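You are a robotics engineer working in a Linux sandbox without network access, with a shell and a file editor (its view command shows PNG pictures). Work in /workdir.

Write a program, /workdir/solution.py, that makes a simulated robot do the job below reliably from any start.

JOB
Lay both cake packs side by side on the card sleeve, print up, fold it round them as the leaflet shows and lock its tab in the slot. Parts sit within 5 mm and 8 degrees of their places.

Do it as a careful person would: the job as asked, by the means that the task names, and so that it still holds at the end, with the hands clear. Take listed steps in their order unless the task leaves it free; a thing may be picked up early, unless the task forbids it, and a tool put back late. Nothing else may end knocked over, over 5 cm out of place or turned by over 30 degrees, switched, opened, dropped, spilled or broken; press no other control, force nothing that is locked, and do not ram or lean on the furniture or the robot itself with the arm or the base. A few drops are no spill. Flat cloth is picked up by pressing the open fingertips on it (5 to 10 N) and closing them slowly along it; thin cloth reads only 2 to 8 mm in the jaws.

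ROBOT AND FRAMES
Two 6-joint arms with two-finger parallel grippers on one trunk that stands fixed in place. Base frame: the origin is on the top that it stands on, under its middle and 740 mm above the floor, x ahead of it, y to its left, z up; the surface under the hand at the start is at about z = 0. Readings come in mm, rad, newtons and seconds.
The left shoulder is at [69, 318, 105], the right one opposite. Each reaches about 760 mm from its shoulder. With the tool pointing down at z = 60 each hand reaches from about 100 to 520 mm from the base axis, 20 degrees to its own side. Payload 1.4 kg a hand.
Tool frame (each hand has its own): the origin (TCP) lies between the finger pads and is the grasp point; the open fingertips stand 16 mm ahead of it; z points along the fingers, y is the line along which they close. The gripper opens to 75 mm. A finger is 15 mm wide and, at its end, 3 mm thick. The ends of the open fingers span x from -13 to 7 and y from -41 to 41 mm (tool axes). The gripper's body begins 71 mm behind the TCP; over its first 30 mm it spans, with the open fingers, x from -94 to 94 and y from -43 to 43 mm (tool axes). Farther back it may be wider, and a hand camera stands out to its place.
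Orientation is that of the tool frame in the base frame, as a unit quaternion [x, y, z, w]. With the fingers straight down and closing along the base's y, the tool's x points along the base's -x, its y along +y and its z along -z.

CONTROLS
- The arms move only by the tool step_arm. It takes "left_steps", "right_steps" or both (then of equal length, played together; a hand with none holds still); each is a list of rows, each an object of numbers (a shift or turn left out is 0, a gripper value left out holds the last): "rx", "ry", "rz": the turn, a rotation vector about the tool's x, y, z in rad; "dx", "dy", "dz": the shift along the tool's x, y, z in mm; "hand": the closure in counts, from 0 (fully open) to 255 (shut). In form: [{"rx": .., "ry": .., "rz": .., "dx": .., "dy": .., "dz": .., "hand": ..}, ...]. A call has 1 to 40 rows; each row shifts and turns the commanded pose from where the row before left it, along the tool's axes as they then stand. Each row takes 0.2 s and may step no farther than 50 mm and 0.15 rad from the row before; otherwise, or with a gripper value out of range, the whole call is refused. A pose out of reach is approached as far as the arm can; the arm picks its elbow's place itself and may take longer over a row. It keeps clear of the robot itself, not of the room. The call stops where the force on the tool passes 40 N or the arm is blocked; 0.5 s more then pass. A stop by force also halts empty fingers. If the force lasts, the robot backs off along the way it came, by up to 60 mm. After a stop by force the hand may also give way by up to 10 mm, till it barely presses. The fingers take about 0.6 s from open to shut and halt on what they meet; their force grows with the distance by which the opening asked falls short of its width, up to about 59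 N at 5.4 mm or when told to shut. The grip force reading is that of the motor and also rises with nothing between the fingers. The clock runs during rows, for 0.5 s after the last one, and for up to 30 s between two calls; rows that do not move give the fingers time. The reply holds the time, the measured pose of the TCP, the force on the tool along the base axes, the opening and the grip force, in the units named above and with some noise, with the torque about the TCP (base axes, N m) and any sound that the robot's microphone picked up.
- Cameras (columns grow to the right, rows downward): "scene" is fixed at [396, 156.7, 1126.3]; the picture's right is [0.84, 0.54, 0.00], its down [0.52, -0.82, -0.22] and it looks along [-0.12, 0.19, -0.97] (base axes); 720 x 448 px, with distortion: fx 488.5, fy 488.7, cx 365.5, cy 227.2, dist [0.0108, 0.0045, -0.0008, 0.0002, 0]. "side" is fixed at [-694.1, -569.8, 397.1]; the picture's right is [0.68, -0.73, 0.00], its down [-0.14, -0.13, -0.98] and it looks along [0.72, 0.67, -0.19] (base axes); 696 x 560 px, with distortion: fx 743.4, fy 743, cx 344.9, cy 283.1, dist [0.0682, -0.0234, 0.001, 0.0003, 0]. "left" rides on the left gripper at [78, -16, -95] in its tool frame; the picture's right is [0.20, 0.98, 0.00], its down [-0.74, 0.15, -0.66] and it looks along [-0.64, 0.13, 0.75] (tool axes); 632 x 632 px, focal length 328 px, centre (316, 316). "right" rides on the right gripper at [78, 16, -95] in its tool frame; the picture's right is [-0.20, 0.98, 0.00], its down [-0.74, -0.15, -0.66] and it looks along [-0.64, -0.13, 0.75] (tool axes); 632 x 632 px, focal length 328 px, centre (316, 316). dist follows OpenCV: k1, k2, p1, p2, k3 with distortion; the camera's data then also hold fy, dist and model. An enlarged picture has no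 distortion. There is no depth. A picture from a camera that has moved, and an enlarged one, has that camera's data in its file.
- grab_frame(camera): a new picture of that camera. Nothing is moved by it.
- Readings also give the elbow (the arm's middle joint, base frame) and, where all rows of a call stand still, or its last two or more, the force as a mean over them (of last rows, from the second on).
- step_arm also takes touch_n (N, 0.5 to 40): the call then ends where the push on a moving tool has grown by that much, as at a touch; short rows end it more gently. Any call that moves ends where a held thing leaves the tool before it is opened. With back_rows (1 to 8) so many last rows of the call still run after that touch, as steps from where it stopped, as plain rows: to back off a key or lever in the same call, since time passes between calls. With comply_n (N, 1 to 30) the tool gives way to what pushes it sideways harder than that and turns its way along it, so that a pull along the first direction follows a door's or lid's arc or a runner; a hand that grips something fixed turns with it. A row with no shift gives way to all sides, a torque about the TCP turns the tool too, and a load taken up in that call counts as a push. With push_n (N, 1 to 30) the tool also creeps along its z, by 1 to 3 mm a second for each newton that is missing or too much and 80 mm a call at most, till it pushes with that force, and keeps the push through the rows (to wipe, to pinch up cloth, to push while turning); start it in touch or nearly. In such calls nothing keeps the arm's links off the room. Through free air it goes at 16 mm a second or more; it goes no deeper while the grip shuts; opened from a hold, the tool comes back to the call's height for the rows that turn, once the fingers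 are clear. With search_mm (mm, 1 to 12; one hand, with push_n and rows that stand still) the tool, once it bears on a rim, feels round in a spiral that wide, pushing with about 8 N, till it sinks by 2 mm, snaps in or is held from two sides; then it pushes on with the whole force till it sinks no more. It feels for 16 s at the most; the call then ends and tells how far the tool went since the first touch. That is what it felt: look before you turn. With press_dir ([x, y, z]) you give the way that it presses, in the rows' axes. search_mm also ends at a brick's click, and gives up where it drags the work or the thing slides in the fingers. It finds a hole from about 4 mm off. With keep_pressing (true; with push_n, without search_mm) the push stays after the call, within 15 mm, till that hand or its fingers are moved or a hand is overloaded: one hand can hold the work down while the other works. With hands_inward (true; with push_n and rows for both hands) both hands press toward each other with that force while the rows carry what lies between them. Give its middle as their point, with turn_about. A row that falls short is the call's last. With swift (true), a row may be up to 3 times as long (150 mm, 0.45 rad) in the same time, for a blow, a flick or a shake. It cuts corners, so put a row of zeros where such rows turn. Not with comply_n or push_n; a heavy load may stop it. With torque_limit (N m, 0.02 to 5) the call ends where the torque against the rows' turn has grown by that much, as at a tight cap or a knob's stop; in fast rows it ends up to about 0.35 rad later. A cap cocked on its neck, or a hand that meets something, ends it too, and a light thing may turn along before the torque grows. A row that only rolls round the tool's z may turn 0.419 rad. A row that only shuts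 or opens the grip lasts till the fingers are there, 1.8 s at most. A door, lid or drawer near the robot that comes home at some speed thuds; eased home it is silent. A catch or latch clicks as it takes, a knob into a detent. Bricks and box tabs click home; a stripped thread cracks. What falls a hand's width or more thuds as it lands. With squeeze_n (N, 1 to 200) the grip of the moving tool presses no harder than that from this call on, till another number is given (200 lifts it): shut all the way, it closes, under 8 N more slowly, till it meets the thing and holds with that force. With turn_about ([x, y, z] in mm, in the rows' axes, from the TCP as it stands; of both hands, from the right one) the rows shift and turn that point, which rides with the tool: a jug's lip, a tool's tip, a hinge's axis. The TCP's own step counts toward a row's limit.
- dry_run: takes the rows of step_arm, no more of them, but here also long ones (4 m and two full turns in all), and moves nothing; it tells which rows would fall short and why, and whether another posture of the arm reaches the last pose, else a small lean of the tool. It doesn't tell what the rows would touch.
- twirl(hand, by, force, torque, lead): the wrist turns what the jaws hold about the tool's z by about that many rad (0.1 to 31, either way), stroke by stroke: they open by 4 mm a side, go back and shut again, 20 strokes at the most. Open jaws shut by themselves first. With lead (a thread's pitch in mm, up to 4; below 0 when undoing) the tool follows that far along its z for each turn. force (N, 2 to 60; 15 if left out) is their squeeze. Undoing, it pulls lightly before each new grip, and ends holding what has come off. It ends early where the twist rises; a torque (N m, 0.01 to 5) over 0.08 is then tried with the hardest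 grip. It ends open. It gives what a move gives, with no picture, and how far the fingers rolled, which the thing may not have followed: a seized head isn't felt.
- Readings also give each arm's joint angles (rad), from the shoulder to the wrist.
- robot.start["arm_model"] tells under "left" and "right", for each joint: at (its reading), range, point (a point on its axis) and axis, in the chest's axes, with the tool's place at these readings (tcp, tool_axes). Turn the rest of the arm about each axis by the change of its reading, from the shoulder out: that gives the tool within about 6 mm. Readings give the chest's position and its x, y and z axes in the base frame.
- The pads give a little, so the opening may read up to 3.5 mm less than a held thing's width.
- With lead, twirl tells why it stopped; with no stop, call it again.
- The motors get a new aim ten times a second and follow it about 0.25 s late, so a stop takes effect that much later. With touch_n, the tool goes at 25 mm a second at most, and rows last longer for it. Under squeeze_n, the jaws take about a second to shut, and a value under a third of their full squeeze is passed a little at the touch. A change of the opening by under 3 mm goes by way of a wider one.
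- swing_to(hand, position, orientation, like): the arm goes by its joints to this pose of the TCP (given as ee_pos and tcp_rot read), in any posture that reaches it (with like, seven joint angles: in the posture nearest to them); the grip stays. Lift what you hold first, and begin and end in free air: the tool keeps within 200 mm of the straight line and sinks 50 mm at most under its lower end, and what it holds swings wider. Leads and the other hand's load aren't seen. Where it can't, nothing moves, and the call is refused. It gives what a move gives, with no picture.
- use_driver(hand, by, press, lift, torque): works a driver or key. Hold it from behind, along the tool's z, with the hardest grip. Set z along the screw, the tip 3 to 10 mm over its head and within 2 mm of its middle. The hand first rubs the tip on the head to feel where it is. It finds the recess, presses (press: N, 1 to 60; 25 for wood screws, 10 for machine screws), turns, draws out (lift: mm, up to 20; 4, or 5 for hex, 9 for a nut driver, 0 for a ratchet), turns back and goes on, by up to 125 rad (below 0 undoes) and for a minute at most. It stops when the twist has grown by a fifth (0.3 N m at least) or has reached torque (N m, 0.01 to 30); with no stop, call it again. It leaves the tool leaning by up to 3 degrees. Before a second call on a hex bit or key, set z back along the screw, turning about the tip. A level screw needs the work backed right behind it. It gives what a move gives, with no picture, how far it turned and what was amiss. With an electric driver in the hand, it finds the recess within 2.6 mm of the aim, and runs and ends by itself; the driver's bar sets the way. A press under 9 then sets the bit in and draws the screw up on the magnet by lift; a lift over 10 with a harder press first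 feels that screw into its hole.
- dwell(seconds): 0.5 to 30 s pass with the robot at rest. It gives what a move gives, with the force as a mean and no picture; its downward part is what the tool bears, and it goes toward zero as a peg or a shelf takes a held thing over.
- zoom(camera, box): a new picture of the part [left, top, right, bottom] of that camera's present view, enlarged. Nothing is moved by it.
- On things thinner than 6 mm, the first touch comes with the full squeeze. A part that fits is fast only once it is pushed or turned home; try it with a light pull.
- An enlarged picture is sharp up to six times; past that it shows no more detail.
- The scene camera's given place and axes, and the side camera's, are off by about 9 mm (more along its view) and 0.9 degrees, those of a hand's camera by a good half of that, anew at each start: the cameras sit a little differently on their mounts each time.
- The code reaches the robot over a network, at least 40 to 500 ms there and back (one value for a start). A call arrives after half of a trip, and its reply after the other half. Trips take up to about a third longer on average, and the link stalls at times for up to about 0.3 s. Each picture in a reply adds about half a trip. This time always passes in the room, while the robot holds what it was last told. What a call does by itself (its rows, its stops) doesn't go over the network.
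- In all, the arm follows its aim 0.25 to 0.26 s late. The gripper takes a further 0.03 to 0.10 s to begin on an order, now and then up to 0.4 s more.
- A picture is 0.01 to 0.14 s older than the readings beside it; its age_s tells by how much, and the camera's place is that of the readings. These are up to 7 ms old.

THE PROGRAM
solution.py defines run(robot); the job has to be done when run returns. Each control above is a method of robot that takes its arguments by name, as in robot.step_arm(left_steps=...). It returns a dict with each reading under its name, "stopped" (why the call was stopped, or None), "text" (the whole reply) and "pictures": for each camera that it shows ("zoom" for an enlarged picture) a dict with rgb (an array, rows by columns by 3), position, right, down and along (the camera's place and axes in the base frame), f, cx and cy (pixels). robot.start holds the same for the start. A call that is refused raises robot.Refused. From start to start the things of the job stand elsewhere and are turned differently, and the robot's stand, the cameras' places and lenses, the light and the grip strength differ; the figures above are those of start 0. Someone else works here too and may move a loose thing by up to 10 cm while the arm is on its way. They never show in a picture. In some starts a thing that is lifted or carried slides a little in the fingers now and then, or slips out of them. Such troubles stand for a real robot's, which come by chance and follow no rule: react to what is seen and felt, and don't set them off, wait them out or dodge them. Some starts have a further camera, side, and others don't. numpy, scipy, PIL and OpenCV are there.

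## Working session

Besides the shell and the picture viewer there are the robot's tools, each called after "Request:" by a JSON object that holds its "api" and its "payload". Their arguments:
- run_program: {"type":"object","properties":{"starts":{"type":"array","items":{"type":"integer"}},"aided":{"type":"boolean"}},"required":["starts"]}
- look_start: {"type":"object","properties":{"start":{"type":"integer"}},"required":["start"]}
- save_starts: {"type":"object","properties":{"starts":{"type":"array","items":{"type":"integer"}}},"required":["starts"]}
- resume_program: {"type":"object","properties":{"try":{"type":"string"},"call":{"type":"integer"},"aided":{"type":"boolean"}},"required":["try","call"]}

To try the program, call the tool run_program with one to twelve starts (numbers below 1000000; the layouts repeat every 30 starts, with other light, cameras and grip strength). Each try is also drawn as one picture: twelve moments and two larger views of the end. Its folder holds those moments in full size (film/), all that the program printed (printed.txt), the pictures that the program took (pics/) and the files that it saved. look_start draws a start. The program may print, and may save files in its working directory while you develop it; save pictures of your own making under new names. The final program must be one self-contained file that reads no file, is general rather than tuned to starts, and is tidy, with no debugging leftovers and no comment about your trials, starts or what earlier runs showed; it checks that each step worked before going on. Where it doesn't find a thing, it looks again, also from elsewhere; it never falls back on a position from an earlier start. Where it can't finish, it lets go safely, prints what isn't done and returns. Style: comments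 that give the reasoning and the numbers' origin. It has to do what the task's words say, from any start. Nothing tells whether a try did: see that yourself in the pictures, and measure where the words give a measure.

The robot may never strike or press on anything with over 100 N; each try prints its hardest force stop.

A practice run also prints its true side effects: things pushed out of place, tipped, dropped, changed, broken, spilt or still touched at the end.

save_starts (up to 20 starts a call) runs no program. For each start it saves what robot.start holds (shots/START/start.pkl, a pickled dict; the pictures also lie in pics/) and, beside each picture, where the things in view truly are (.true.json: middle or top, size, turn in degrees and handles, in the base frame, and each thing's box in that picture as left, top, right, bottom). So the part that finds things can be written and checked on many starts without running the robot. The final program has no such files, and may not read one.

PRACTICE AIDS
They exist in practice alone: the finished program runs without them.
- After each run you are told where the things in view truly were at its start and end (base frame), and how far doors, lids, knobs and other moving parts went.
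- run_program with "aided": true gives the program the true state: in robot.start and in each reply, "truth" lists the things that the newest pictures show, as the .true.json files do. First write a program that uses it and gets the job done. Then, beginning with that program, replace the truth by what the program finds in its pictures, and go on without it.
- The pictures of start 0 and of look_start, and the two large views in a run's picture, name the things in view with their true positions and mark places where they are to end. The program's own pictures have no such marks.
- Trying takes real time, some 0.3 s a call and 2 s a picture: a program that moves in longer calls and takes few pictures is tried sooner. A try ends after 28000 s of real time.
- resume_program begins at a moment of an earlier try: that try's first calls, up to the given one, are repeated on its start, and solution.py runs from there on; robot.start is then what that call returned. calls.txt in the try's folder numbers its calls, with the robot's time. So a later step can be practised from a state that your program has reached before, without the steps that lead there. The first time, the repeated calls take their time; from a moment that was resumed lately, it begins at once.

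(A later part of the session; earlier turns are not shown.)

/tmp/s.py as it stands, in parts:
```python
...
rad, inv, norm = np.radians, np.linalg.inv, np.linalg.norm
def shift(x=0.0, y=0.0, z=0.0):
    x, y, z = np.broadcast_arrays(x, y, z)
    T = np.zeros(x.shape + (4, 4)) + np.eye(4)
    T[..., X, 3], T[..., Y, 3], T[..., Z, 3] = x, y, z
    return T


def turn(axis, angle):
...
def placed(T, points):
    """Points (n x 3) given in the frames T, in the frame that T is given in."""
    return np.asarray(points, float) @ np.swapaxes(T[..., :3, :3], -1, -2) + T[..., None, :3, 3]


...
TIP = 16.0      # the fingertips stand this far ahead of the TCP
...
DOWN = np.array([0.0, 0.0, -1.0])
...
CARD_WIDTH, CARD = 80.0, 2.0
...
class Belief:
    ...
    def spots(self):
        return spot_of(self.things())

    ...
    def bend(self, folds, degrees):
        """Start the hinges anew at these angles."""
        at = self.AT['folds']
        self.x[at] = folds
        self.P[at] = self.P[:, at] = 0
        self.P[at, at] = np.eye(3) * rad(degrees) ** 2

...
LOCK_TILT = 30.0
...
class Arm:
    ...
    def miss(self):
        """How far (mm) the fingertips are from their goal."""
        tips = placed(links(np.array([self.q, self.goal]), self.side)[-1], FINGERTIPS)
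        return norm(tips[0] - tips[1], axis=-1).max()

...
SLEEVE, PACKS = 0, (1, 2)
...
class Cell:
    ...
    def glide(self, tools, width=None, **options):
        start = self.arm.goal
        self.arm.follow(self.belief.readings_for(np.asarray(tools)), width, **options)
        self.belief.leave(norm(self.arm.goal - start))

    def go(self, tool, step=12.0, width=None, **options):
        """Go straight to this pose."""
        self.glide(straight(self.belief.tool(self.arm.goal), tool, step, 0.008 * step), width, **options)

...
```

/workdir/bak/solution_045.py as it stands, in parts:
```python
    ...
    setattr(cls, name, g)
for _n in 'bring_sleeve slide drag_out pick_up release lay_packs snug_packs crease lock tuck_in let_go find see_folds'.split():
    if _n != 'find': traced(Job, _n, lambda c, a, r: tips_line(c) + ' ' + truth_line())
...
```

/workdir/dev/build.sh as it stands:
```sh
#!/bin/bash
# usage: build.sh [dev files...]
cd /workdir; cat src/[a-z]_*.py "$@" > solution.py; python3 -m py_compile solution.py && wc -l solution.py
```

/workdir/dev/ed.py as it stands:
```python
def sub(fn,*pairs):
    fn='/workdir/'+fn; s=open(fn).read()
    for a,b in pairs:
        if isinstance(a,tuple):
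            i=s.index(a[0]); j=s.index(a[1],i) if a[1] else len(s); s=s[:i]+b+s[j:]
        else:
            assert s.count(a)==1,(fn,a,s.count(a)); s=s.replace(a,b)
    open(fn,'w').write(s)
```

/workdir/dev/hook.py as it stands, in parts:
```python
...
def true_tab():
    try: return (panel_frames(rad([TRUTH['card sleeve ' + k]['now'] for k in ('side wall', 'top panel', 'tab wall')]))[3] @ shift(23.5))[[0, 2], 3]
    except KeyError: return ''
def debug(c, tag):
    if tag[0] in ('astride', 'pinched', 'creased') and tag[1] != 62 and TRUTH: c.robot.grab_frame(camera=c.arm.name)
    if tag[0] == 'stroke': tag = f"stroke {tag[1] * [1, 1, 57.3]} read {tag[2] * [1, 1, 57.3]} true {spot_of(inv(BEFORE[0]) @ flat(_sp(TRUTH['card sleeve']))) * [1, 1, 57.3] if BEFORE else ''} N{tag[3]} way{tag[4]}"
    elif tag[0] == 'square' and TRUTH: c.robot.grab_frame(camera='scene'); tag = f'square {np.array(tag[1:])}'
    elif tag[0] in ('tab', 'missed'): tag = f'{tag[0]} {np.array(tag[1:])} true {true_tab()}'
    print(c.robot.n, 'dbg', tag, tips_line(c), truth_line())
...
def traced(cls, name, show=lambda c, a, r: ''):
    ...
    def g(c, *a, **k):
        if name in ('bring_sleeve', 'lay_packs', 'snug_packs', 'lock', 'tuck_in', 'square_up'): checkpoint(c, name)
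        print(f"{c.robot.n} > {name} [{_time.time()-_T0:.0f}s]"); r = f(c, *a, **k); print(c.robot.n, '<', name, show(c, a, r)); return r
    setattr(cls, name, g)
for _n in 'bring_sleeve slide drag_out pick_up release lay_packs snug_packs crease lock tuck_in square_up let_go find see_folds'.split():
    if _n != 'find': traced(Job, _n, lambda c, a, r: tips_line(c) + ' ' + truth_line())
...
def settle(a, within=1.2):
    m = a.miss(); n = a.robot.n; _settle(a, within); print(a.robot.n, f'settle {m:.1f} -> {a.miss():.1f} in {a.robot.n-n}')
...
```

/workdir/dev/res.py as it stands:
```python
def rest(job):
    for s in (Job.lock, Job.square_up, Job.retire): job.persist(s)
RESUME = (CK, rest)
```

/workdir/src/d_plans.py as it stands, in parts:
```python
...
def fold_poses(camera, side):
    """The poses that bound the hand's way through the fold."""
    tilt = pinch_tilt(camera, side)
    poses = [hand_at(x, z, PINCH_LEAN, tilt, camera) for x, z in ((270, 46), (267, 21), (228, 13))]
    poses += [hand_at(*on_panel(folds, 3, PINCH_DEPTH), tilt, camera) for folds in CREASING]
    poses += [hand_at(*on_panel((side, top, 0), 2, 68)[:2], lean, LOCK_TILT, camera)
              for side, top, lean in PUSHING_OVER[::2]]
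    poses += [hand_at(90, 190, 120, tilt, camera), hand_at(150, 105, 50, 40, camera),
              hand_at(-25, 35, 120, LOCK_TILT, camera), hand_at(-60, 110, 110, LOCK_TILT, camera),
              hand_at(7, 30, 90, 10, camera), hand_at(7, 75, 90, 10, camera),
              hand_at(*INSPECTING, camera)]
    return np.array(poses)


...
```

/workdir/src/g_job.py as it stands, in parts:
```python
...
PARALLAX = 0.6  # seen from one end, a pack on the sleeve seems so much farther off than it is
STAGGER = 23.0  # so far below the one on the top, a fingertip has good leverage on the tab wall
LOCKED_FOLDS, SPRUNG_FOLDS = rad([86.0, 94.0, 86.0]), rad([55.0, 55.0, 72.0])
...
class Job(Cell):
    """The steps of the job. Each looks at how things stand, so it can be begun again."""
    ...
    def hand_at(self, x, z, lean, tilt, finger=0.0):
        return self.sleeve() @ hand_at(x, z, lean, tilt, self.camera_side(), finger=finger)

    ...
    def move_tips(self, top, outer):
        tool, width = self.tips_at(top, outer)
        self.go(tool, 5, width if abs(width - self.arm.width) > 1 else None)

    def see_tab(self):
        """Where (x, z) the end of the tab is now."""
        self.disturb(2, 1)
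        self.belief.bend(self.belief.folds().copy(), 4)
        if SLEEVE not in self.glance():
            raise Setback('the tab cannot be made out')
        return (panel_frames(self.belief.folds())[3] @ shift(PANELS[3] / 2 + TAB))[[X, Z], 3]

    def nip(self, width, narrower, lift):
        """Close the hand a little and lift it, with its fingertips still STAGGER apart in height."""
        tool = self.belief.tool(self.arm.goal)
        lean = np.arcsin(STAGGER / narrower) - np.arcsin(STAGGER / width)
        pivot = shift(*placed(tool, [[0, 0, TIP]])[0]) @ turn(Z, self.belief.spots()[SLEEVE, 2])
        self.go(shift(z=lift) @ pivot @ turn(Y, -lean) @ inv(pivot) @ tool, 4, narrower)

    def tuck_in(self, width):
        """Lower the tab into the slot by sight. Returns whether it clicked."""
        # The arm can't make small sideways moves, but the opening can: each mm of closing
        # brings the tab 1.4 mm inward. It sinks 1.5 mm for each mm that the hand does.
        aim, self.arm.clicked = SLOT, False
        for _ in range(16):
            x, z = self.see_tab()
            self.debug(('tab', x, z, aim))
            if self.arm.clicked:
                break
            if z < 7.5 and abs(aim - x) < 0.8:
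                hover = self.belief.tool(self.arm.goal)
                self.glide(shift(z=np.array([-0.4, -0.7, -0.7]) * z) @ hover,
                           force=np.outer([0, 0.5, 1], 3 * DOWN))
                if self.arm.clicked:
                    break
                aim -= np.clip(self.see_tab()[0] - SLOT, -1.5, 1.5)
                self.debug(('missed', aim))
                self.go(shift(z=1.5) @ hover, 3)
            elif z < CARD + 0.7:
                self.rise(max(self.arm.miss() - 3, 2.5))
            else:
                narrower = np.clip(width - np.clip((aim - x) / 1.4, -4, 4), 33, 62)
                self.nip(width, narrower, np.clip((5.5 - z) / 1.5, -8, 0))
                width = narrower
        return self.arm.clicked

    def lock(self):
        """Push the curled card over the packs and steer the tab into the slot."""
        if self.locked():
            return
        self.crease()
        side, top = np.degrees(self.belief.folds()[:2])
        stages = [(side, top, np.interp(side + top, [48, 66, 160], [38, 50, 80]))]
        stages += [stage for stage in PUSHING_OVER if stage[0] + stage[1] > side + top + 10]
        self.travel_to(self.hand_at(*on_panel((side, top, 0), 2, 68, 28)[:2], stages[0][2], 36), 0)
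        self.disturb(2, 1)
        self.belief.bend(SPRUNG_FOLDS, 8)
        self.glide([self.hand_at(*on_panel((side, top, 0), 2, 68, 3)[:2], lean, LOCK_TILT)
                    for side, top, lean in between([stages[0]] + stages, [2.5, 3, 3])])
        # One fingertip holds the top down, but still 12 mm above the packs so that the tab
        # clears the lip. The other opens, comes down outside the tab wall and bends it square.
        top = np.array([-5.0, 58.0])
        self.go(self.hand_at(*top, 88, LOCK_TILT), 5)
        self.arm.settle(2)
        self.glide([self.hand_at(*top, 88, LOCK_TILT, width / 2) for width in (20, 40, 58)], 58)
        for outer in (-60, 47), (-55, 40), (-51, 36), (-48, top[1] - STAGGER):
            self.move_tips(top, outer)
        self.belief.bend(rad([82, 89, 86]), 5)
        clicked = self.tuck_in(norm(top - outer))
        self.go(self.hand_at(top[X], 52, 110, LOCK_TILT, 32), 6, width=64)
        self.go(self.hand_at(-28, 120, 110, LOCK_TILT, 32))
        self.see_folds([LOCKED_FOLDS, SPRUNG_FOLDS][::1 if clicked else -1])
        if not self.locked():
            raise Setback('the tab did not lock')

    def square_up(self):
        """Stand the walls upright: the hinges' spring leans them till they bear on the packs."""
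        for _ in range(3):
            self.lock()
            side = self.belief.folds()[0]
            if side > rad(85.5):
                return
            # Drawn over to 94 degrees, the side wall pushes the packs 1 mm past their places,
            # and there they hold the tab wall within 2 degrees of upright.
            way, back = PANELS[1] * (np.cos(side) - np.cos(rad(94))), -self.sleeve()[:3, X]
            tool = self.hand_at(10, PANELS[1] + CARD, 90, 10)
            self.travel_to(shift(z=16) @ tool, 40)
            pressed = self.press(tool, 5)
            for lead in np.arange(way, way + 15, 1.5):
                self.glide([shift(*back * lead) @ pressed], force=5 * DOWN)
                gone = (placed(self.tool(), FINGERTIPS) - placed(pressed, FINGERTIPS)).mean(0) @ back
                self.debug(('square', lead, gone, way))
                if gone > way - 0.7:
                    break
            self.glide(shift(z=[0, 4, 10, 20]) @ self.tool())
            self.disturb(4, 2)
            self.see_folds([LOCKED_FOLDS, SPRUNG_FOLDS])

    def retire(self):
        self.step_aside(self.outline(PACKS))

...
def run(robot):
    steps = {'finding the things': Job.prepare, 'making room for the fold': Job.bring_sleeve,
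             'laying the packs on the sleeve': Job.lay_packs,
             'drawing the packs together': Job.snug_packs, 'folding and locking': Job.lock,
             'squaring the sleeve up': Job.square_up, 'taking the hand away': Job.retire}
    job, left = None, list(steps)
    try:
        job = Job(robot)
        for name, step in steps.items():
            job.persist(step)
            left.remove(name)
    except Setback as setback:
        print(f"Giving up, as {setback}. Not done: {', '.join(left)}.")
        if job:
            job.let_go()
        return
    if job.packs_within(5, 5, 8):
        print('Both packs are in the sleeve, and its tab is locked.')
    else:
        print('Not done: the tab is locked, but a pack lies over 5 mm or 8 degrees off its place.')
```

```bash
cd /workdir; cat $(ls -d runs/*_start63 | tail -1)/log.txt | grep -v "travel miss\|settle\|see hand\|^ *T\[" | cut -c1-220 | sed 's/miss[0-9.]* //'
```

```text
160 > lock [2s]
160 > crease [2s]
162 restate 3.7 -> 2.6
164 dbg ('astride', 62) B[260.2   1.2  29.8] A[277.6   1.1  10.1] w26.3 FNone T[379 415 113] f[0, 0, 20] P(-15.2,-0.1,22/90) P(38.1,0.1,22/90)
167 dbg ('astride', 18) B[225.1  -0.5  22. ] A[243.   -0.5   2.7] w26.3 FNone T[379 415 113] f[0, 0, 20] P(-15.2,-0.1,22/90) P(38.1,0.1,22/90)
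171 dbg ('pinched', 0) B[207.3   0.2  88.1] A[208.3   0.3  87.2] w1.3 FNone T[380 414 113] f[17, 13, 20] P(-16.2,0.3,22/89) P(35.8,-0.0,22/90)
184 dbg ('creased', 0) B[110.    0.8 147. ] A[110.9   0.8 147.9] w1.3 FNone T[384 412 113] f[38, 31, 65] P(-17.1,0.7,22/89) P(33.6,-0.1,22/90)
186 > see_folds [101s]
188 < see_folds B[31.5 53.6 79.4] A[ 68.3   0.9 117.9] w74.9 FNone T[384 412 113] f[37, 28, 65] P(-17.1,0.7,22/89) P(33.6,-0.1,22/90)
188 < crease B[31.5 53.6 79.4] A[ 68.3   0.9 117.9] w74.9 FNone T[384 412 113] f[37, 28, 65] P(-17.1,0.7,22/89) P(33.6,-0.1,22/90)
197 > tuck_in [144s]
198 dbg tab [-51.   15.5 -46.5] true [-50.2  15.2] B[-49.4  -0.7  36.9] A[-6.2 -0.5 59.1] w48.6 FNone T[385 412 113] f[82, 90, 84] P(-16.7,1.6,22/90) P(33.1,1.2,22/90)
200 dbg tab [-47.8   7.8 -46.5] true [-47.2   7.4] B[-47.8  -0.5  31.6] A[-8.3 -0.3 54.1] w45.5 FNone T[384 412 113] f[83, 93, 85] P(-16.2,0.3,22/90) P(34.0,0.8,22/90)
202 dbg tab [-47.7   5.3 -46.5] true [-47.2   4.8] B[-47.8  -0.2  29.7] A[-8.5  0.  52.6] w45.5 FNone T[384 412 113] f[83, 94, 84] P(-16.2,0.3,22/90) P(34.0,0.8,22/90)
204 dbg tab [-45.7   4.1 -46.5] true [-45.3   3.7] B[-47.   -0.1  29.5] A[-9.5  0.1 52.1] w43.7 FNone T[384 412 113] f[84, 94, 87] P(-16.2,0.3,22/90) P(34.0,0.8,22/90)
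206 dbg tab [-45.9   2.7 -46.5] true [-45.7   2.4] B[-46.7  -0.2  28.9] A[-9.1 -0.1 51.3] w43.7 FNone T[384 412 113] f[84, 95, 86] P(-15.8,1.3,22/90) P(34.0,0.8,22/90)
    207 heard: click
207 < tuck_in B[-47.    0.4  27.1] A[-9.3  0.2 49.3] w43.7 F[-0.2, -0.2, 3.5] T[384 412 113] f[84, 96, 85] P(-15.8,1.3,22/90) P(34.9,0.4,22/90)
209 > see_folds [180s]
211 < see_folds B[-74.3  43.3  64.2] A[-23.1   0.8  98.6] w74.9 FNone T[384 413 113] f[84, 96, 85] P(-15.8,1.3,22/90) P(34.0,0.8,22/90)
211 < lock B[-74.3  43.3  64.2] A[-23.1   0.8  98.6] w74.9 FNone T[384 413 113] f[84, 96, 85] P(-15.8,1.3,22/90) P(34.0,0.8,22/90)
211 > square_up [187s]
211 > lock [188s]
211 < lock B[-74.3  43.3  64.2] A[-23.1   0.8  98.6] w74.9 FNone T[384 413 113] f[84, 96, 85] P(-15.8,1.3,22/90) P(34.0,0.8,22/90)
212 > press [197s]
216 < press sunk 2.0 B[-10.3  -0.4  47.7] A[29.5 -0.3 47.6] w39.8 F[0.6, 0.8, 3.7]
218 dbg square [7.9 1.7 7.9] B[-11.8  -0.9  47.6] A[27.7 -0.5 48.3] w39.5 FNone T[384 413 113] f[84, 96, 85] P(-15.8,1.3,22/90) P(34.0,0.8,22/90)
220 dbg square [9.4 1.8 7.9] B[-11.9  -0.9  47.6] A[27.6 -0.5 48.6] w39.5 FNone T[384 413 113] f[84, 96, 85] P(-15.8,1.3,22/90) P(34.0,0.8,22/90)
222 dbg square [10.9  1.9  7.9] B[-12.   -0.9  47.6] A[27.5 -0.6 48.7] w39.5 FNone T[384 413 113] f[84, 96, 85] P(-15.8,1.3,22/90) P(34.0,0.8,22/90)
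224 dbg square [12.4  2.2  7.9] B[-12.2  -1.   47.5] A[27.2 -0.6 48.8] w39.5 FNone T[384 413 113] f[84, 96, 85] P(-16.2,0.3,22/90) P(34.0,0.8,22/90)
226 dbg square [13.9  6.   7.9] B[-16.1  -1.5  47.5] A[23.4 -1.2 48.5] w39.5 FNone T[386 409 113] f[84, 96, 85] P(-16.2,0.3,22/90) P(33.6,-0.1,22/90)
228 dbg square [15.4  7.1  7.9] B[-17.2  -1.6  47.3] A[22.3 -1.2 48.3] w39.5 FNone T[387 408 113] f[84, 96, 85] P(-15.8,1.3,22/90) P(34.0,0.8,22/90)
230 dbg square [16.9  8.6  7.9] B[-18.7  -1.8  47.5] A[20.8 -1.4 48.5] w39.5 FNone T[387 407 113] f[84, 96, 85] P(-16.2,0.3,22/90) P(33.6,-0.1,22/90)
231 > see_folds [231s]
Setback: the arm finds no free way
231 > let_go [238s]
233 < let_go B[-22.5   2.  109.9] A[ 25.3   2.7 111.5] w47.8 F[-2.7, -0.9, -1.3] T[387 407 113] f[84, 96, 85] P(-16.2,0.3,22/90) P(33.6,-0.1,22/90)
Setback: the arm finds no free way
233 > let_go [262s]
235 < let_go B[-25.6  33.9 142.4] A[ 30.3  34.5 143.9] w55.9 F[1.8, 0.4, 1.1] T[387 407 113] f[84, 96, 85] P(-16.2,0.3,22/90) P(33.6,-0.1,22/90)
237 > square_up [294s]
237 > lock [294s]
237 < lock B[-92.5  33.8  63.7] A[-27.1   1.8  81.3] w74.9 FNone T[387 407 113] f[84, 96, 85] P(-16.2,0.3,22/90) P(33.6,-0.1,22/90)
238 > press [303s]
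243 < press sunk 2.2 B[-8.   0.2 47.8] A[31.8  0.1 47.7] w39.8 F[-0.3, -0.2, 2.9]
245 dbg square [7.4 2.2 7.4] B[-10.1   0.2  47.5] A[29.4  0.1 48.2] w39.5 FNone T[387 407 113] f[84, 96, 85] P(-16.2,0.3,22/90) P(33.6,-0.1,22/90)
247 dbg square [8.9 2.5 7.4] B[-10.4   0.2  47.5] A[29.1  0.  48.2] w39.5 FNone T[387 407 113] f[84, 96, 85] P(-16.2,0.3,22/90) P(33.6,-0.1,22/90)
249 dbg square [10.4  2.6  7.4] B[-10.5   0.1  47.4] A[29.   0.  48.2] w39.5 FNone T[387 407 113] f[84, 96, 85] P(-16.2,0.3,22/90) P(33.6,-0.1,22/90)
251 dbg square [11.9  2.9  7.4] B[-10.8   0.   47.5] A[28.7 -0.2 48.5] w39.5 FNone T[387 407 113] f[84, 96, 85] P(-16.2,0.3,22/90) P(33.6,-0.1,22/90)
253 dbg square [13.4  3.1  7.4] B[-11.   -0.1  47.4] A[28.5 -0.3 48.5] w39.5 FNone T[388 407 113] f[84, 96, 85] P(-15.8,1.3,22/90) P(34.0,0.8,22/90)
255 dbg square [14.9  3.5  7.4] B[-11.3  -0.2  47.3] A[28.1 -0.2 48.7] w39.5 FNone T[388 407 113] f[84, 96, 85] P(-15.8,1.3,22/90) P(34.0,0.8,22/90)
257 dbg square [16.4  4.4  7.4] B[-12.3  -0.   47.4] A[27.2 -0.1 48.7] w39.5 FNone T[388 406 113] f[84, 96, 85] P(-16.2,0.3,22/90) P(34.0,0.8,22/90)
259 dbg square [17.9  9.3  7.4] B[-17.1  -0.3  47.5] A[22.4 -0.4 48.6] w39.5 FNone T[390 401 113] f[84, 95, 85] P(-16.2,0.3,22/90) P(34.9,0.4,22/90)
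260 > see_folds [342s]
Setback: the arm finds no free way
260 > let_go [355s]
262 < let_go B[-22.7   6.8 111.4] A[ 25.1   6.6 113. ] w47.8 F[0.9, 0.0, 0.7] T[390 401 113] f[84, 95, 85] P(-16.2,0.3,22/90) P(34.0,0.8,22/90)
Setback: the arm finds no free way
262 > let_go [381s]
264 < let_go B[-23.2  37.  141.9] A[ 32.7  37.1 143.8] w55.9 F[1.8, 0.3, -0.3] T[390 401 113] f[84, 95, 85] P(-16.2,0.3,22/90) P(34.0,0.8,22/90)
266 > square_up [405s]
266 > lock [405s]
266 < lock B[-31.7  28.9 172. ] A[ 43.2  27.9 174.7] w74.9 FNone T[390 401 113] f[84, 95, 85] P(-16.2,0.3,22/90) P(34.0,0.8,22/90)
267 > press [412s]
270 < press sunk 3.2 B[-8.8 -1.2 48.7] A[31.  -1.  48.9] w39.8 F[1.3, 0.3, 4.2]
272 dbg square [7.3 1.6 7.3] B[-10.3  -1.   48.5] A[29.2 -0.7 49.3] w39.5 FNone T[390 401 113] f[84, 95, 85] P(-16.2,0.3,22/90) P(34.0,0.8,22/90)
274 dbg square [8.8 1.9 7.3] B[-10.6  -1.   48.5] A[28.9 -0.8 49.4] w39.5 FNone T[390 401 113] f[84, 95, 85] P(-16.2,0.3,22/90) P(34.0,0.8,22/90)
276 dbg square [10.3  2.   7.3] B[-10.6  -1.   48.6] A[28.9 -0.9 49.7] w39.5 FNone T[390 401 113] f[84, 95, 85] P(-16.2,0.3,22/90) P(33.6,-0.1,22/90)
278 dbg square [11.8  2.1  7.3] B[-10.8  -1.1  48.5] A[28.7 -0.9 49.8] w39.5 FNone T[390 401 113] f[84, 95, 85] P(-16.2,0.3,22/90) P(33.6,-0.1,22/90)
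280 dbg square [13.3  2.4  7.3] B[-11.   -1.3  48.1] A[28.5 -1.  49.5] w39.5 FNone T[390 401 113] f[85, 95, 85] P(-16.2,0.3,22/90) P(33.6,-0.1,22/90)
282 dbg square [14.8  3.9  7.3] B[-12.6  -1.7  48.4] A[26.9 -1.3 49.9] w39.5 FNone T[391 400 113] f[85, 95, 85] P(-16.2,0.3,22/90) P(34.0,0.8,22/90)
284 dbg square [16.3  5.7  7.3] B[-14.3  -2.   48.5] A[25.1 -1.6 49.9] w39.5 FNone T[392 398 113] f[85, 95, 85] P(-16.2,0.3,22/90) P(34.9,0.4,22/90)
286 dbg square [17.8  8.   7.3] B[-16.6  -2.   48.3] A[22.8 -1.5 49.6] w39.5 FNone T[393 396 113] f[85, 95, 85] P(-16.2,0.3,22/90) P(34.0,0.8,22/90)
287 > see_folds [449s]
Setback: the arm finds no free way
287 > let_go [458s]
289 < let_go B[-20.5   2.1 111.4] A[ 27.3   2.6 113.4] w47.8 F[-0.6, -0.3, -0.7] T[393 396 113] f[85, 95, 85] P(-16.2,0.3,22/90) P(34.0,0.8,22/90)
Setback: the arm finds no free way
289 > let_go [479s]
291 < let_go B[-21.7  34.6 142.2] A[ 34.1  35.6 144.3] w55.9 F[-0.2, 0.1, -0.6] T[393 396 113] f[85, 95, 85] P(-16.2,0.3,22/90) P(34.0,0.8,22/90)
293 > square_up [501s]
293 > lock [502s]
293 < lock B[-32.7  71.9 150.5] A[ 42.2  73.9 153.7] w74.9 FNone T[393 396 113] f[85, 95, 85] P(-16.2,0.3,22/90) P(34.0,0.8,22/90)
294 > press [510s]
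300 < press sunk 3.3 B[-10.8   0.2  48.9] A[29.   0.4 49.1] w39.8 F[-0.6, 1.0, 3.4]
302 dbg square [7.2 0.7 7.2] B[-11.4   0.3  48.7] A[28.1  0.7 49.8] w39.5 FNone T[393 396 113] f[85, 95, 85] P(-16.2,0.3,22/90) P(34.0,0.8,22/90)
304 dbg square [8.7 1.3 7.2] B[-11.9   0.2  48.9] A[27.5  0.5 50. ] w39.5 FNone T[393 396 113] f[85, 95, 85] P(-16.2,0.3,22/90) P(33.6,-0.1,22/90)
306 dbg square [10.2  1.8  7.2] B[-12.5   0.1  48.6] A[27.   0.5 50. ] w39.5 FNone T[393 396 113] f[85, 95, 85] P(-16.2,0.3,22/90) P(33.6,-0.1,22/90)
308 dbg square [11.7  2.2  7.2] B[-12.8   0.2  48.6] A[26.6  0.6 50.1] w39.5 FNone T[394 396 113] f[85, 95, 85] P(-15.8,1.3,22/90) P(34.0,0.8,22/90)
310 dbg square [13.2  2.9  7.2] B[-13.6   0.1  48.8] A[25.9  0.6 50.3] w39.5 FNone T[394 395 113] f[85, 95, 85] P(-16.2,0.3,22/90) P(34.0,0.8,22/90)
312 dbg square [14.7  4.   7.2] B[-14.7  -0.   48.9] A[24.8  0.5 50.4] w39.5 FNone T[394 394 113] f[85, 95, 85] P(-16.2,0.3,22/90) P(33.6,-0.1,22/90)
314 dbg square [16.2  6.8  7.2] B[-17.5   0.3  48.8] A[22.   0.8 50.2] w39.5 FNone T[395 391 113] f[85, 95, 85] P(-16.2,0.3,22/90) P(34.0,0.8,22/90)
315 > see_folds [542s]
318 < see_folds B[-38.7  88.5 128.9] A[ 36.   93.7 129.4] w74.9 FNone T[395 391 113] f[85, 95, 85] P(-16.2,0.3,22/90) P(34.0,0.8,22/90)
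318 > lock [568s]
318 < lock B[-38.7  88.5 128.9] A[ 36.   93.7 129.4] w74.9 FNone T[395 391 113] f[85, 95, 85] P(-16.2,0.3,22/90) P(34.0,0.8,22/90)
319 > press [571s]
324 < press sunk 3.4 B[-8.7  0.3 49. ] A[31.1  0.3 49. ] w39.8 F[1.6, 0.5, 4.3]
326 dbg square [7.4 2.3 7.4] B[-10.8   0.5  48.9] A[28.7  0.5 49.4] w39.5 FNone T[395 391 113] f[85, 95, 85] P(-16.2,0.3,22/90) P(34.0,0.8,22/90)
328 dbg square [8.9 2.4 7.4] B[-11.    0.4  48.7] A[28.5  0.4 49.5] w39.5 FNone T[395 391 113] f[85, 95, 85] P(-16.2,0.3,22/90) P(34.0,0.8,22/90)
330 dbg square [10.4  2.6  7.4] B[-11.1   0.3  48.9] A[28.4  0.2 50. ] w39.5 FNone T[395 391 113] f[85, 95, 85] P(-16.2,0.3,22/90) P(34.0,0.8,22/90)
332 dbg square [11.9  5.6  7.4] B[-14.1   0.4  49.2] A[25.4  0.3 50.3] w39.5 FNone T[396 389 113] f[85, 95, 85] P(-16.2,0.3,22/90) P(34.0,0.8,22/90)
334 dbg square [13.4  6.7  7.4] B[-15.2   0.1  48.7] A[24.3  0.1 49.8] w39.5 FNone T[397 388 113] f[85, 95, 85] P(-16.2,0.3,22/90) P(34.0,0.8,22/90)
336 dbg square [14.9  8.4  7.4] B[-16.9   0.5  48.7] A[22.6  0.5 49.7] w39.5 FNone T[398 386 113] f[85, 95, 85] P(-15.8,1.3,22/90) P(34.0,0.8,22/90)
337 > see_folds [599s]
340 < see_folds B[-96.5  32.3  62.8] A[-30.4   1.4  79.7] w74.9 FNone T[398 386 113] f[85, 95, 85] P(-15.8,1.3,22/90) P(34.0,0.8,22/90)
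340 > lock [630s]
340 < lock B[-96.5  32.3  62.8] A[-30.4   1.4  79.7] w74.9 FNone T[398 386 113] f[85, 95, 85] P(-15.8,1.3,22/90) P(34.0,0.8,22/90)
341 > press [637s]
344 < press sunk 1.8 B[-9.1 -0.5 47.4] A[30.7 -0.3 47.4] w39.8 F[-2.0, -0.6, 4.1]
346 dbg square [6.6 2.1 6.6] B[-11.   -0.4  47.3] A[28.5 -0.  47.9] w39.5 FNone T[398 386 113] f[85, 95, 85] P(-15.8,1.3,22/90) P(34.0,0.8,22/90)
348 dbg square [8.1 2.4 6.6] B[-11.2  -0.5  47.3] A[28.3 -0.  48. ] w39.5 FNone T[398 386 113] f[85, 95, 85] P(-16.2,0.3,22/90) P(34.0,0.8,22/90)
350 dbg square [9.6 2.6 6.6] B[-11.5  -0.4  47.2] A[28.  -0.1 48. ] w39.5 FNone T[398 386 113] f[85, 95, 85] P(-16.2,0.3,22/90) P(34.0,0.8,22/90)
352 dbg square [11.1  2.7  6.6] B[-11.6  -0.5  47.3] A[27.9 -0.1 48.3] w39.5 FNone T[398 386 113] f[85, 95, 85] P(-16.2,0.3,22/90) P(34.0,0.8,22/90)
354 dbg square [12.6  2.8  6.6] B[-11.7  -0.4  47.5] A[27.8  0.1 48.6] w39.5 FNone T[398 386 113] f[85, 95, 85] P(-16.2,0.3,22/90) P(34.0,0.8,22/90)
356 dbg square [14.1  6.7  6.6] B[-15.6  -1.5  47.3] A[23.9 -1.  48.4] w39.5 FNone T[400 383 114] f[85, 95, 85] P(-16.1,0.6,22/90) P(34.0,0.2,22/90)
357 > see_folds [664s]
360 < see_folds B[-107.3   30.   102.9] A[-35.   13.2 112.6] w74.9 FNone T[400 383 114] f[85, 95, 85] P(-16.1,0.6,22/90) P(34.0,0.2,22/90)
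360 < square_up B[-107.3   30.   102.9] A[-35.   13.2 112.6] w74.9 FNone T[400 383 114] f[85, 95, 85] P(-16.1,0.6,22/90) P(34.0,0.2,22/90)
END 361 calls 696s T[400 383 114] f[85, 95, 85] P(-16.1,0.6,22/90) P(34.0,0.2,22/90) | B[409 375 113] f[86 94 86] P(-16.7,0.3,22/90) P(33.3,0.1,22/90)
```

```bash
cd /workdir; python3 - <<'E'
import sys; sys.path.insert(0,'dev')
from ed import sub
sub('src/g_job.py',
(("    def square_up(self):","    def retire(self):"),""),
("""             'squaring the sleeve up': Job.square_up, 'taking the hand away': Job.retire}""","""             'taking the hand away': Job.retire}"""),
("""        self.arm.settle(2)
        self.glide([self.hand_at(*top, 88, LOCK_TILT, width / 2) for width in (20, 40, 58)], 58)
        for outer in (-60, 47), (-55, 40), (-51, 36), (-48, top[1] - STAGGER):
            self.move_tips(top, outer)
""","""        self.arm.settle(2)
        self.debug(('square', 0))
        self.glide([self.hand_at(*top, 88, LOCK_TILT, width / 2) for width in (20, 40, 58)], 58)
        self.debug(('square', 1))
        for outer in (-60, 47), (-55, 40), (-51, 36), (-48, top[1] - STAGGER):
            self.move_tips(top, outer)
            self.debug(('square', *outer))
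"""),
("""        # One fingertip holds the top down, but""","""        self.debug(('square', -1))
        # One fingertip holds the top down, but"""))
sub('dev/hook.py',("'lock', 'tuck_in', 'square_up'): checkpoint","'lock', 'tuck_in', 'push_over'): checkpoint"),("tuck_in square_up let_go","tuck_in let_go"))
sub('dev/res.py',("Job.square_up, ",""))
E
for d in runs/04[78]_start*; do echo "${d:5} $(grep -h '< crease' $d/log.txt | tail -1 | sed 's/.* f\[/f[/' | cut -c1-14) $(sed -n '/> tuck_in/,$p' $d/log.txt | grep -m1 'dbg tab' | sed 's/.*B\[/B[/; s/w[0-9].* f\[/f[/' | cut -c1-62) $(grep -h '< tuck_in' $d/log.txt | tail -1 | sed 's/.*B\[/B[/; s/w[0-9].* f\[/f[/' | cut -c1-56)"; done
cat > /tmp/ck.py <<'E'
CK='/workdir/runs/058_start63/ck160_lock.pkl'
E
dev/build.sh dev/hook.py /tmp/ck.py dev/res.py
```

```text
047_start16 f[36, 27, 64]  B[-48.9  -0.9  36.2] A[-5.8 -0.7 59. ] f[82, 90, 84] P(31.8,0. B[-47.3  -0.9  24.4] A[-14.3  -0.7  47. ] f[83, 97, 84] 
047_start21 f[43, 18, 67]  B[-49.8  -1.9  38.7] A[-6.6 -1.4 60.9] f[83, 88, 84] P(-20.0,- B[-46.2  -1.7  26.4] A[-9.  -1.2 48.9] f[84, 96, 84] P(-
047_start23 f[41, 25, 67]  B[-48.3  -1.5  36.8] A[-5.1 -1.5 59.1] f[81, 90, 85] P(-16.0,- B[-48.1  -0.9  24.5] A[-10.6  -0.8  47.4] f[83, 97, 83] 
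047_start25 f[43, 20, 66]  B[-52.7   0.3  37.1] A[-8.9 -0.2 59.6] f[85, 86, 83] P(-18.9,3 B[-47.8  -1.1  24. ] A[-19.4  -1.2  46.6] f[84, 96, 84] 
047_start26 f[40, 22, 65]  B[-48.6  -1.6  36.7] A[-5.1 -1.8 59.4] f[84, 88, 90] P(-17.4,1 B[-48.2  -1.4  26. ] A[-6.  -1.9 48.7] f[84, 95, 85] P(-
047_start27 f[46, 19, 64]  B[-49.9   1.3  35.9] A[-6.2  1.3 58.2] f[83, 89, 84] P(31.9,-0 B[-47.5   1.   25.5] A[-8.3  1.  47.9] f[84, 96, 84] P(3
047_start28 f[42, 23, 64]  B[-51.   -2.1  36.5] A[-7.3 -2.1 58.7] f[89, 84, 90] P(-20.5,2 B[-49.4  -1.   26.3] A[-9.  -1.4 48.9] f[89, 91, 89] P(-
047_start29 f[41, 23, 65]  B[-50.6  -1.   35.6] A[-7.1 -1.  58. ] f[84, 89, 84] P(-18.3,1 B[-49.   -0.8  25.4] A[-12.   -0.9  47.6] f[86, 94, 87] 
047_start36 f[43, 22, 64]  B[-50.5  -0.3  35.6] A[-7.2 -0.6 57.8] f[87, 86, 90] P(-20.0,- B[-47.7  -0.9  25.1] A[-7.  -0.6 48.1] f[86, 94, 87] P(-
047_start37 f[46, 18, 66]  B[-51.6   1.5  38. ] A[-8.4  0.7 60.4] f[90, 80, 92] P(28.4,1. B[-49.1   1.8  23.8] A[-9.3  0.8 46.9] f[90, 90, 90] P(2
047_start38 f[46, 16, 66]  B[-51.1  -1.2  37.2] A[-7.2 -1.  59.7] f[84, 86, 86] P(-19.8,1 B[-47.2  -1.6  24.3] A[-7.9 -1.5 47. ] f[84, 96, 84] P(-
047_start41 f[44, 19, 66]  B[-49.9  -1.   37.6] A[-6.6 -1.2 60.2] f[86, 84, 90] P(31.3,2. B[-49.4   0.2  25.8] A[-8.4 -0.1 48.3] f[88, 92, 88] P(3
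048_start60 f[46, 20, 64]  B[-50.7   2.1  32.9] A[-7.6  2.6 55.1] f[90, 86, 90] P(29.7,0. B[-49.5   2.2  25.1] A[-8.7  2.  47.9] f[90, 90, 91] P(2
048_start61 f[41, 22, 67]  B[-50.   -0.3  37.8] A[-6.6 -1.3 60.5] f[84, 86, 86] P(33.1,3. B[-47.9   0.4  24.6] A[-11.   -0.6  47. ] f[85, 95, 85] 
048_start62 f[44, 20, 65]  B[-49.9   1.7  34.9] A[-6.3  1.6 58.1] f[81, 92, 81] P(-16.5,0 B[-48.9   2.6  26.3] A[-11.1   2.3  49.2] f[85, 95, 86] 
048_start63 f[35, 28, 65]  B[-49.6  -0.   37.3] A[-5.9  0.3 59.7] f[80, 91, 81] P(-15.8,3 B[-47.2   1.5  26.3] A[-9.7  1.4 49. ] f[83, 97, 84] P(-
048_start64 f[38, 27, 63]  B[-50.6   1.1  35.4] A[-7.3  0.5 57.5] f[83, 89, 82] P(-17.4,1 B[-47.8   1.3  24.6] A[-12.6   0.6  47.2] f[86, 94, 86] 
048_start65 f[38, 26, 66]  B[-48.8  -2.   34.2] A[-5.9 -2.2 56.5] f[80, 93, 83] P(-15.8,- B[-48.5  -3.4  24.3] A[-8.7 -3.1 47.2] f[83, 97, 82] P(-
048_start66 f[42, 19, 64]  B[-48.4   0.3  35.4] A[-4.7  0.3 58.2] f[82, 91, 84] P(-17.0,- B[-47.7   0.9  25.8] A[-7.2  0.8 48.5] f[83, 97, 82] P(-
048_start67 f[46, 17, 66]  B[-50.7  -1.1  37.9] A[-7.1 -1.  60.3] f[85, 86, 87] P(31.0,-1 B[-45.5  -0.3  24.4] A[-11.2  -0.3  47.3] f[83, 97, 84] 
048_start68 f[48, 12, 67]  B[-51.3  -0.6  36.1] A[-7.5 -0.6 58.5] f[91, 81, 93] P(-20.6,- B[-50.1   0.6  25.4] A[-9.6 -0.1 47.5] f[90, 90, 90] P(-
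048_start69 f[42, 20, 65]  B[-48.9   1.5  35.3] A[-5.9  1.1 57.6] f[85, 89, 89] P(34.4,0. B[-46.7   1.8  25.8] A[-4.3  1.4 49.1] f[85, 95, 85] P(3
048_start70 f[44, 20, 65]  B[-47.4  -1.5  35.7] A[-4.4 -1.5 57.6] f[82, 91, 85] P(-16.9,1 B[-46.5  -1.5  25.6] A[-6.1 -1.4 48. ] f[83, 97, 82] P(-
048_start71 f[46, 16, 65]  B[-49.9  -0.6  36.1] A[-6.9 -0.7 58.5] f[86, 85, 89] P(30.4,-1 B[-46.1   0.1  25.3] A[-8.3  0.1 48.4] f[83, 97, 84] P(3
2232 solution.py
```

Request:
{"api": "resume_program", "payload": {"try": "048_start63", "call": 160, "aided": true}}

```text
start 63: the program ran to its end; ended at 472 s after 59 calls; force stops 0; side effects: none; picture: runs/059_start63/film.png
truly, at the start (base frame, mm): card sleeve middle [201.0, 216.0, 1.0], turned 155.0 degrees; cake pack middle [332.0, 318.0, 20.0], turned 144.0 degrees; cake pack middle [359.0, 499.0, 20.0], turned 102.0 degrees; twin pack leaflet middle [411.0, 16.0, 133.0], turned -137.0 degrees; card sleeve tab wall middle [-10.0, 312.0, 8.0], turned to 20.0 degrees (shut 90.0, open 0.0); card sleeve top panel middle [57.0, 282.0, 1.0], turned to -0.0 degrees (shut 90.0, open 0.0); card sleeve side wall middle [126.0, 251.0, 1.0], turned to -0.0 degrees (shut 90.0, open 0.0)
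truly, at the end (base frame, mm): card sleeve middle [381.0, 412.0, 1.0], turned 113.0 degrees; cake pack middle [387.0, 398.0, 22.0], turned -157.0 degrees; cake pack middle [368.0, 444.0, 22.0], turned 23.0 degrees; card sleeve top panel middle [377.0, 423.0, 44.0], turned to 96.8 degrees (shut 90.0, open 0.0); card sleeve side wall middle [357.0, 470.0, 23.0], turned to 83.0 degrees (shut 90.0, open 0.0); card sleeve tab wall middle [398.0, 372.0, 23.0], turned to 84.0 degrees (shut 90.0, open 0.0); twin pack leaflet middle [411.0, 16.0, 133.0], turned -137.0 degrees
truly, parts that move: card sleeve tab wall turns from 90 (shut) to 0 (open) degrees: 20 at the start, 19.8 to 140.7 on the way, 84 at the end; card sleeve top panel turns from 90 (shut) to 0 (open) degrees: -0 at the start, -0 to 96.8 on the way, 96.8 at the end; card sleeve side wall turns from 90 (shut) to 0 (open) degrees: -0 at the start, -0 to 92.7 on the way, 83 at the end
END 219 calls 181s T[381 412 113] f[83, 97, 84] P(-15.2,-0.1,22/90) P(34.5,-0.5,22/90) | B[391 405 112] f[82 97 83] P(-15.7,0.3,22/90) P(34.9,-0.2,22/90)
```

```bash
cd /workdir; cat $(ls -d runs/*_start63 | tail -1)/log.txt | grep "dbg\|< crease\|< lock" | cut -c1-220 | sed 's/miss[0-9.]* //; s/FNone T\[[^]]*\]//'
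```

```text
163 dbg ('astride', 62) B[261.5   2.   30.2] A[279.    1.9  10.6] w26.3  f[0, 0, 20] P(-15.2,-0.1,22/90) P(38.1,0.1,22/90)
166 dbg ('astride', 18) B[224.7   0.8  21.4] A[242.6   0.9   2.1] w26.3  f[0, 0, 20] P(-15.2,-0.1,22/90) P(38.1,0.1,22/90)
170 dbg ('pinched', 0) B[209.4   0.7  88.2] A[210.5   0.7  87.4] w1.3  f[16, 13, 21] P(-17.1,0.7,22/90) P(34.0,0.8,22/90)
183 dbg ('creased', 0) B[111.    2.7 148. ] A[111.9   2.7 148.9] w1.3  f[37, 32, 65] P(-16.7,1.4,22/90) P(34.9,1.0,22/90)
187 < crease B[29.5 49.9 79.4] A[ 63.8  -2.8 120.1] w74.9  f[34, 30, 65] P(-17.1,0.4,22/90) P(34.9,1.0,22/90)
190 dbg square [-1] B[ 0.5 -0.  58.1] A[ 0.5 -0.  58.1] w0.0  f[91, 80, 65] P(-17.1,0.4,22/90) P(34.9,1.0,22/90)
193 dbg square [0] B[-5.   0.1 59. ] A[-5.   0.1 59. ] w0.0  f[92, 80, 65] P(-17.1,0.4,22/90) P(33.6,0.4,22/90)
195 dbg square [1] B[-63.8  -0.7  60.6] A[-5.8 -0.2 58.8] w58.0  f[93, 79, 65] P(-17.1,0.4,22/90) P(32.7,0.8,22/90)
197 dbg square [-60  47] B[-61.6  -0.5  49.5] A[-6.7 -0.1 60.2] w55.9  f[92, 78, 66] P(-17.1,0.4,22/90) P(32.7,0.8,22/90)
199 dbg square [-55  40] B[-58.4  -0.1  41.3] A[-8.5 -0.1 59.1] w53.0  f[88, 84, 76] P(-17.1,0.4,22/90) P(32.7,0.8,22/90)
201 dbg square [-51  36] B[-53.8   0.2  36.2] A[-7.9  0.4 57.8] w50.7  f[84, 89, 81] P(-17.1,0.4,22/90) P(32.7,0.8,22/90)
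203 dbg square [-48.  35.] B[-51.6  -0.4  35.7] A[-8.1 -0.2 58.5] w49.1  f[82, 90, 83] P(-17.1,0.4,22/90) P(32.7,0.8,22/90)
204 dbg tab [-51.1  16.5 -46.5] true [-50.5  16.1] B[-49.3  -0.7  36.6] A[-5.7  0.  59.3] w49.1  f[82, 90, 83] P(-17.1,0.4,22/90) P(32.7,0.8,22/90)
206 dbg tab [-47.4   5.9 -46.5] true [-46.7   5.5] B[-47.3  -1.1  30.3] A[-8.2 -0.4 52.9] w45.2  f[82, 95, 84] P(-15.8,1.3,22/90) P(34.0,0.8,22/90)
208 dbg tab [-47.5   5.1 -46.5] true [-46.9   4.8] B[-47.2  -0.9  29.7] A[-8.1 -0.3 52.5] w45.2  f[82, 95, 84] P(-15.8,1.3,22/90) P(34.0,0.8,22/90)
210 dbg tab [-45.4   4.  -46.5] true [-44.7   3.6] B[-46.3  -0.7  29.5] A[-8.7 -0.1 52. ] w43.9  f[83, 95, 87] P(-15.8,1.3,22/90) P(34.0,0.8,22/90)
212 dbg tab [-46.4   3.1 -46.5] true [-45.7   2.6] B[-46.7  -0.1  28.1] A[-8.   0.2 51. ] w45.0  f[83, 96, 85] P(-16.2,0.3,22/90) P(34.5,-0.5,22/90)
217 < lock B[-90.4  38.1  65.7] A[-28.8   2.7  89.2] w74.9  f[83, 97, 84] P(-15.2,-0.1,22/90) P(34.5,-0.5,22/90)
```

```bash
cd /workdir; python3 - <<'E'
import sys; sys.path.insert(0,'dev')
from ed import sub
sub('src/g_job.py',
("STAGGER = 23.0","STAGGER = 31.0"),
("top = np.array([-5.0, 58.0])","top = np.array([-5.0, 56.0])"),
("for outer in (-60, 47), (-55, 40), (-51, 36), (-48, top[1] - STAGGER):","for outer in (-62, 44), (-61, 35), (-56, 28), (-49, top[1] - STAGGER):"),
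("np.clip((aim - x) / 1.4, -4, 4), 33, 62)","np.clip((aim - x) / 1.2, -4, 4), 40, 66)"),
)
sub('src/d_plans.py',("hand_at(-25, 35, 120, LOCK_TILT, camera)","hand_at(-27, 30, 128, LOCK_TILT, camera)"))
E
dev/build.sh dev/hook.py /tmp/ck.py dev/res.py
cat > dev/lk.sh <<'E'
cat $(ls -d runs/*_start$1 | tail -1)/log.txt | grep "dbg\|< crease\|< lock\|< tuck\|click\|Setback" | grep -v "astride\|'creased" | cut -c1-220 | sed 's/miss[0-9.]* //; s/F[^T]* T\[[^]]*\]//; s/,22\/[0-9]*//g'
E
```

```text
2232 solution.py
```

Request:
{"api": "resume_program", "payload": {"try": "048_start63", "call": 160, "aided": true}}

```text
start 63: the program ran to its end; ended at 474 s after 58 calls; force stops 0; side effects: none; picture: runs/060_start63/film.png
truly, at the start (base frame, mm): card sleeve middle [201.0, 216.0, 1.0], turned 155.0 degrees; cake pack middle [332.0, 318.0, 20.0], turned 144.0 degrees; cake pack middle [359.0, 499.0, 20.0], turned 102.0 degrees; twin pack leaflet middle [411.0, 16.0, 133.0], turned -137.0 degrees; card sleeve tab wall middle [-10.0, 312.0, 8.0], turned to 20.0 degrees (shut 90.0, open 0.0); card sleeve top panel middle [57.0, 282.0, 1.0], turned to -0.0 degrees (shut 90.0, open 0.0); card sleeve side wall middle [126.0, 251.0, 1.0], turned to -0.0 degrees (shut 90.0, open 0.0)
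truly, at the end (base frame, mm): card sleeve middle [385.0, 404.0, 1.0], turned 113.0 degrees; cake pack middle [391.0, 389.0, 22.0], turned -157.0 degrees; cake pack middle [372.0, 435.0, 22.0], turned 23.0 degrees; twin pack leaflet middle [411.0, 16.0, 133.0], turned -137.0 degrees; card sleeve tab wall middle [402.0, 363.0, 24.0], turned to 84.0 degrees (shut 90.0, open 0.0); card sleeve top panel middle [381.0, 414.0, 45.0], turned to 95.4 degrees (shut 90.0, open 0.0); card sleeve side wall middle [361.0, 462.0, 23.0], turned to 84.1 degrees (shut 90.0, open 0.0)
truly, parts that move: card sleeve tab wall turns from 90 (shut) to 0 (open) degrees: 20 at the start, 19.8 to 140.8 on the way, 84 at the end; card sleeve top panel turns from 90 (shut) to 0 (open) degrees: -0 at the start, -0 to 95.4 on the way, 95.4 at the end; card sleeve side wall turns from 90 (shut) to 0 (open) degrees: -0 at the start, -0 to 89.3 on the way, 84.1 at the end
END 218 calls 195s T[385 404 113] f[84, 95, 84] P(-16.2,0.3,22/90) P(33.6,-0.1,22/90) | B[395 397 113] f[84 96 84] P(-16.0,-0.2,22/90) P(34.1,-0.9,22/90)
```

```bash
cd /workdir; bash dev/lk.sh 63
```

```text
173 dbg ('pinched', 0) B[208.3   0.8  90.6] A[209.3   0.8  89.8] w1.3  f[16, 12, 22] P(-19.7,-0.3) P(31.4,-0.3)
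191 < crease B[38.5 48.1 82.6] A[ 72.4  -3.9 123.9] w74.6  f[29, 32, 68] P(-19.3,0.6) P(30.5,0.1)
194 dbg square [-1] B[-0.3 -0.1 57.5] A[-0.3 -0.1 57.5] w0.0  f[79, 94, 68] P(-19.3,0.6) P(30.5,0.1)
196 dbg square [0] B[-3.2 -0.2 55.6] A[-3.2 -0.2 55.6] w0.0  f[80, 94, 65] P(-19.3,0.6) P(30.5,0.1)
198 dbg square [1] B[-62.1  -0.9  59. ] A[-4.1 -0.9 57.1] w58.0  f[89, 84, 65] P(-19.3,0.6) P(30.5,0.1)
200 dbg square [-62  44] B[-61.4  -1.   45.1] A[-4.6 -0.8 57. ] w58.0  f[88, 86, 65] P(-19.3,0.6) P(30.5,0.1)
202 dbg square [-61  35] B[-61.1  -0.7  36.3] A[-4.8 -0.5 57.3] w60.1  f[86, 87, 66] P(-19.3,0.6) P(30.5,0.1)
204 dbg square [-56  28] B[-56.8  -1.5  28.7] A[-5.8 -1.2 56.4] w58.0  f[82, 91, 75] P(-19.3,0.6) P(30.5,0.1)
206 dbg square [-49.  25.] B[-52.3  -1.3  25.1] A[-7.6 -1.1 55.7] w54.1  f[86, 88, 87] P(-18.4,0.2) P(31.4,-0.3)
207 dbg tab [-49.4  12.4 -46.5] true [-49.1  11.8] B[-51.5  -0.7  26.7] A[-6.6 -0.7 56.9] w54.1  f[86, 88, 87] P(-18.4,0.2) P(31.4,-0.3)
209 dbg tab [-45.3   7.  -46.5] true [-45.    6.3] B[-48.4  -1.1  23.6] A[-7.1 -1.1 53.9] w51.2  f[86, 91, 90] P(-17.1,0.7) P(32.3,-0.7)
211 dbg tab [-43.8   2.8 -46.5] true [-43.7   2.1] B[-48.8   0.8  21.2] A[-7.8  0.3 51. ] w50.7  f[85, 94, 89] P(-16.2,0.3) P(33.6,-0.1)
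    212 heard: click
213 dbg tab [-47.    2.2 -46.5] true [-46.9   1.6] B[-49.4   0.4  19.3] A[-4.7 -0.2 50.2] w54.3  f[84, 95, 84] P(-16.2,0.3) P(33.6,-0.1)
213 < tuck_in B[-49.4   0.4  19.3] A[-4.7 -0.2 50.2] w54.3  f[84, 95, 84] P(-16.2,0.3) P(33.6,-0.1)
217 < lock B[-73.4  45.8  63.6] A[-23.    2.5  98.1] w74.9  f[84, 95, 84] P(-16.2,0.3) P(33.6,-0.1)
```

```bash
cd /workdir; python3 - <<'E'
import sys; sys.path.insert(0,'dev')
from ed import sub
sub('src/g_job.py',
(("    def nip(self, width, narrower, lift):","    def lock(self):"),'''    def nip(self, width, narrower, lift, force=0 * DOWN):
        """Close the hand a little and lift it, with its fingertips still STAGGER apart in height."""
        tool = self.belief.tool(self.arm.goal)
        lean = np.arcsin(STAGGER / narrower) - np.arcsin(STAGGER / width)
        pivot = shift(*placed(tool, [[0, 0, TIP]])[0]) @ turn(Z, self.belief.spots()[SLEEVE, 2])
        self.go(shift(z=lift) @ pivot @ turn(Y, -lean) @ inv(pivot) @ tool, 4, narrower, force=force)

    def tuck_in(self, width):
        """Stand the tab on the lip by sight, and slide it into the slot. Returns whether it clicked."""
        # The arm can't make small sideways moves, but the opening can: each mm of closing
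        # brings the tab 1.2 mm inward. It sinks 1.5 mm for each mm that the hand does.
        self.arm.clicked = False
        for _ in range(10):
            x, z = self.see_tab()
            self.debug(('tab', x, z))
            if self.arm.clicked or z < 8 and abs(LANDING - x) < 2.5:
                break
            narrower = np.clip(width - np.clip((LANDING - x) / 1.2, -4, 4), 40, 70)
            self.nip(width, narrower, np.clip((6 - z) / 1.5, -8, 2.5))
            width = narrower
        self.glide(shift(z=np.array([0.5, 1, 1]) * (CARD - z) / 1.5) @ self.belief.tool(self.arm.goal),
                   force=np.outer([0, 0.5, 1], 3 * DOWN))
        self.debug(('square', 9))
        for _ in range(5):
            if self.arm.clicked:
                break
            self.nip(width, width - 3.2, 0, 3 * DOWN)
            width -= 3.2
            self.debug(('square', width))
        return self.arm.clicked

'''),
("(-56, 28), (-49, top[1] - STAGGER):","(-55, top[1] - STAGGER):"),
("self.belief.bend(rad([82, 89, 86]), 5)","self.belief.bend(rad([85, 89, 77]), 5)"),
("STAGGER = 31.0","LANDING = -54.0 # where the tab is stood on the lip, between the card's end and the slot\nSTAGGER = 31.0"),
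)
sub('dev/hook.py',("tag = f'square {np.array(tag[1:])}'","tag = f'square {np.array(tag[1:])} true {true_tab()}'"))
E
dev/build.sh dev/hook.py /tmp/ck.py dev/res.py
```

```text
2230 solution.py
```

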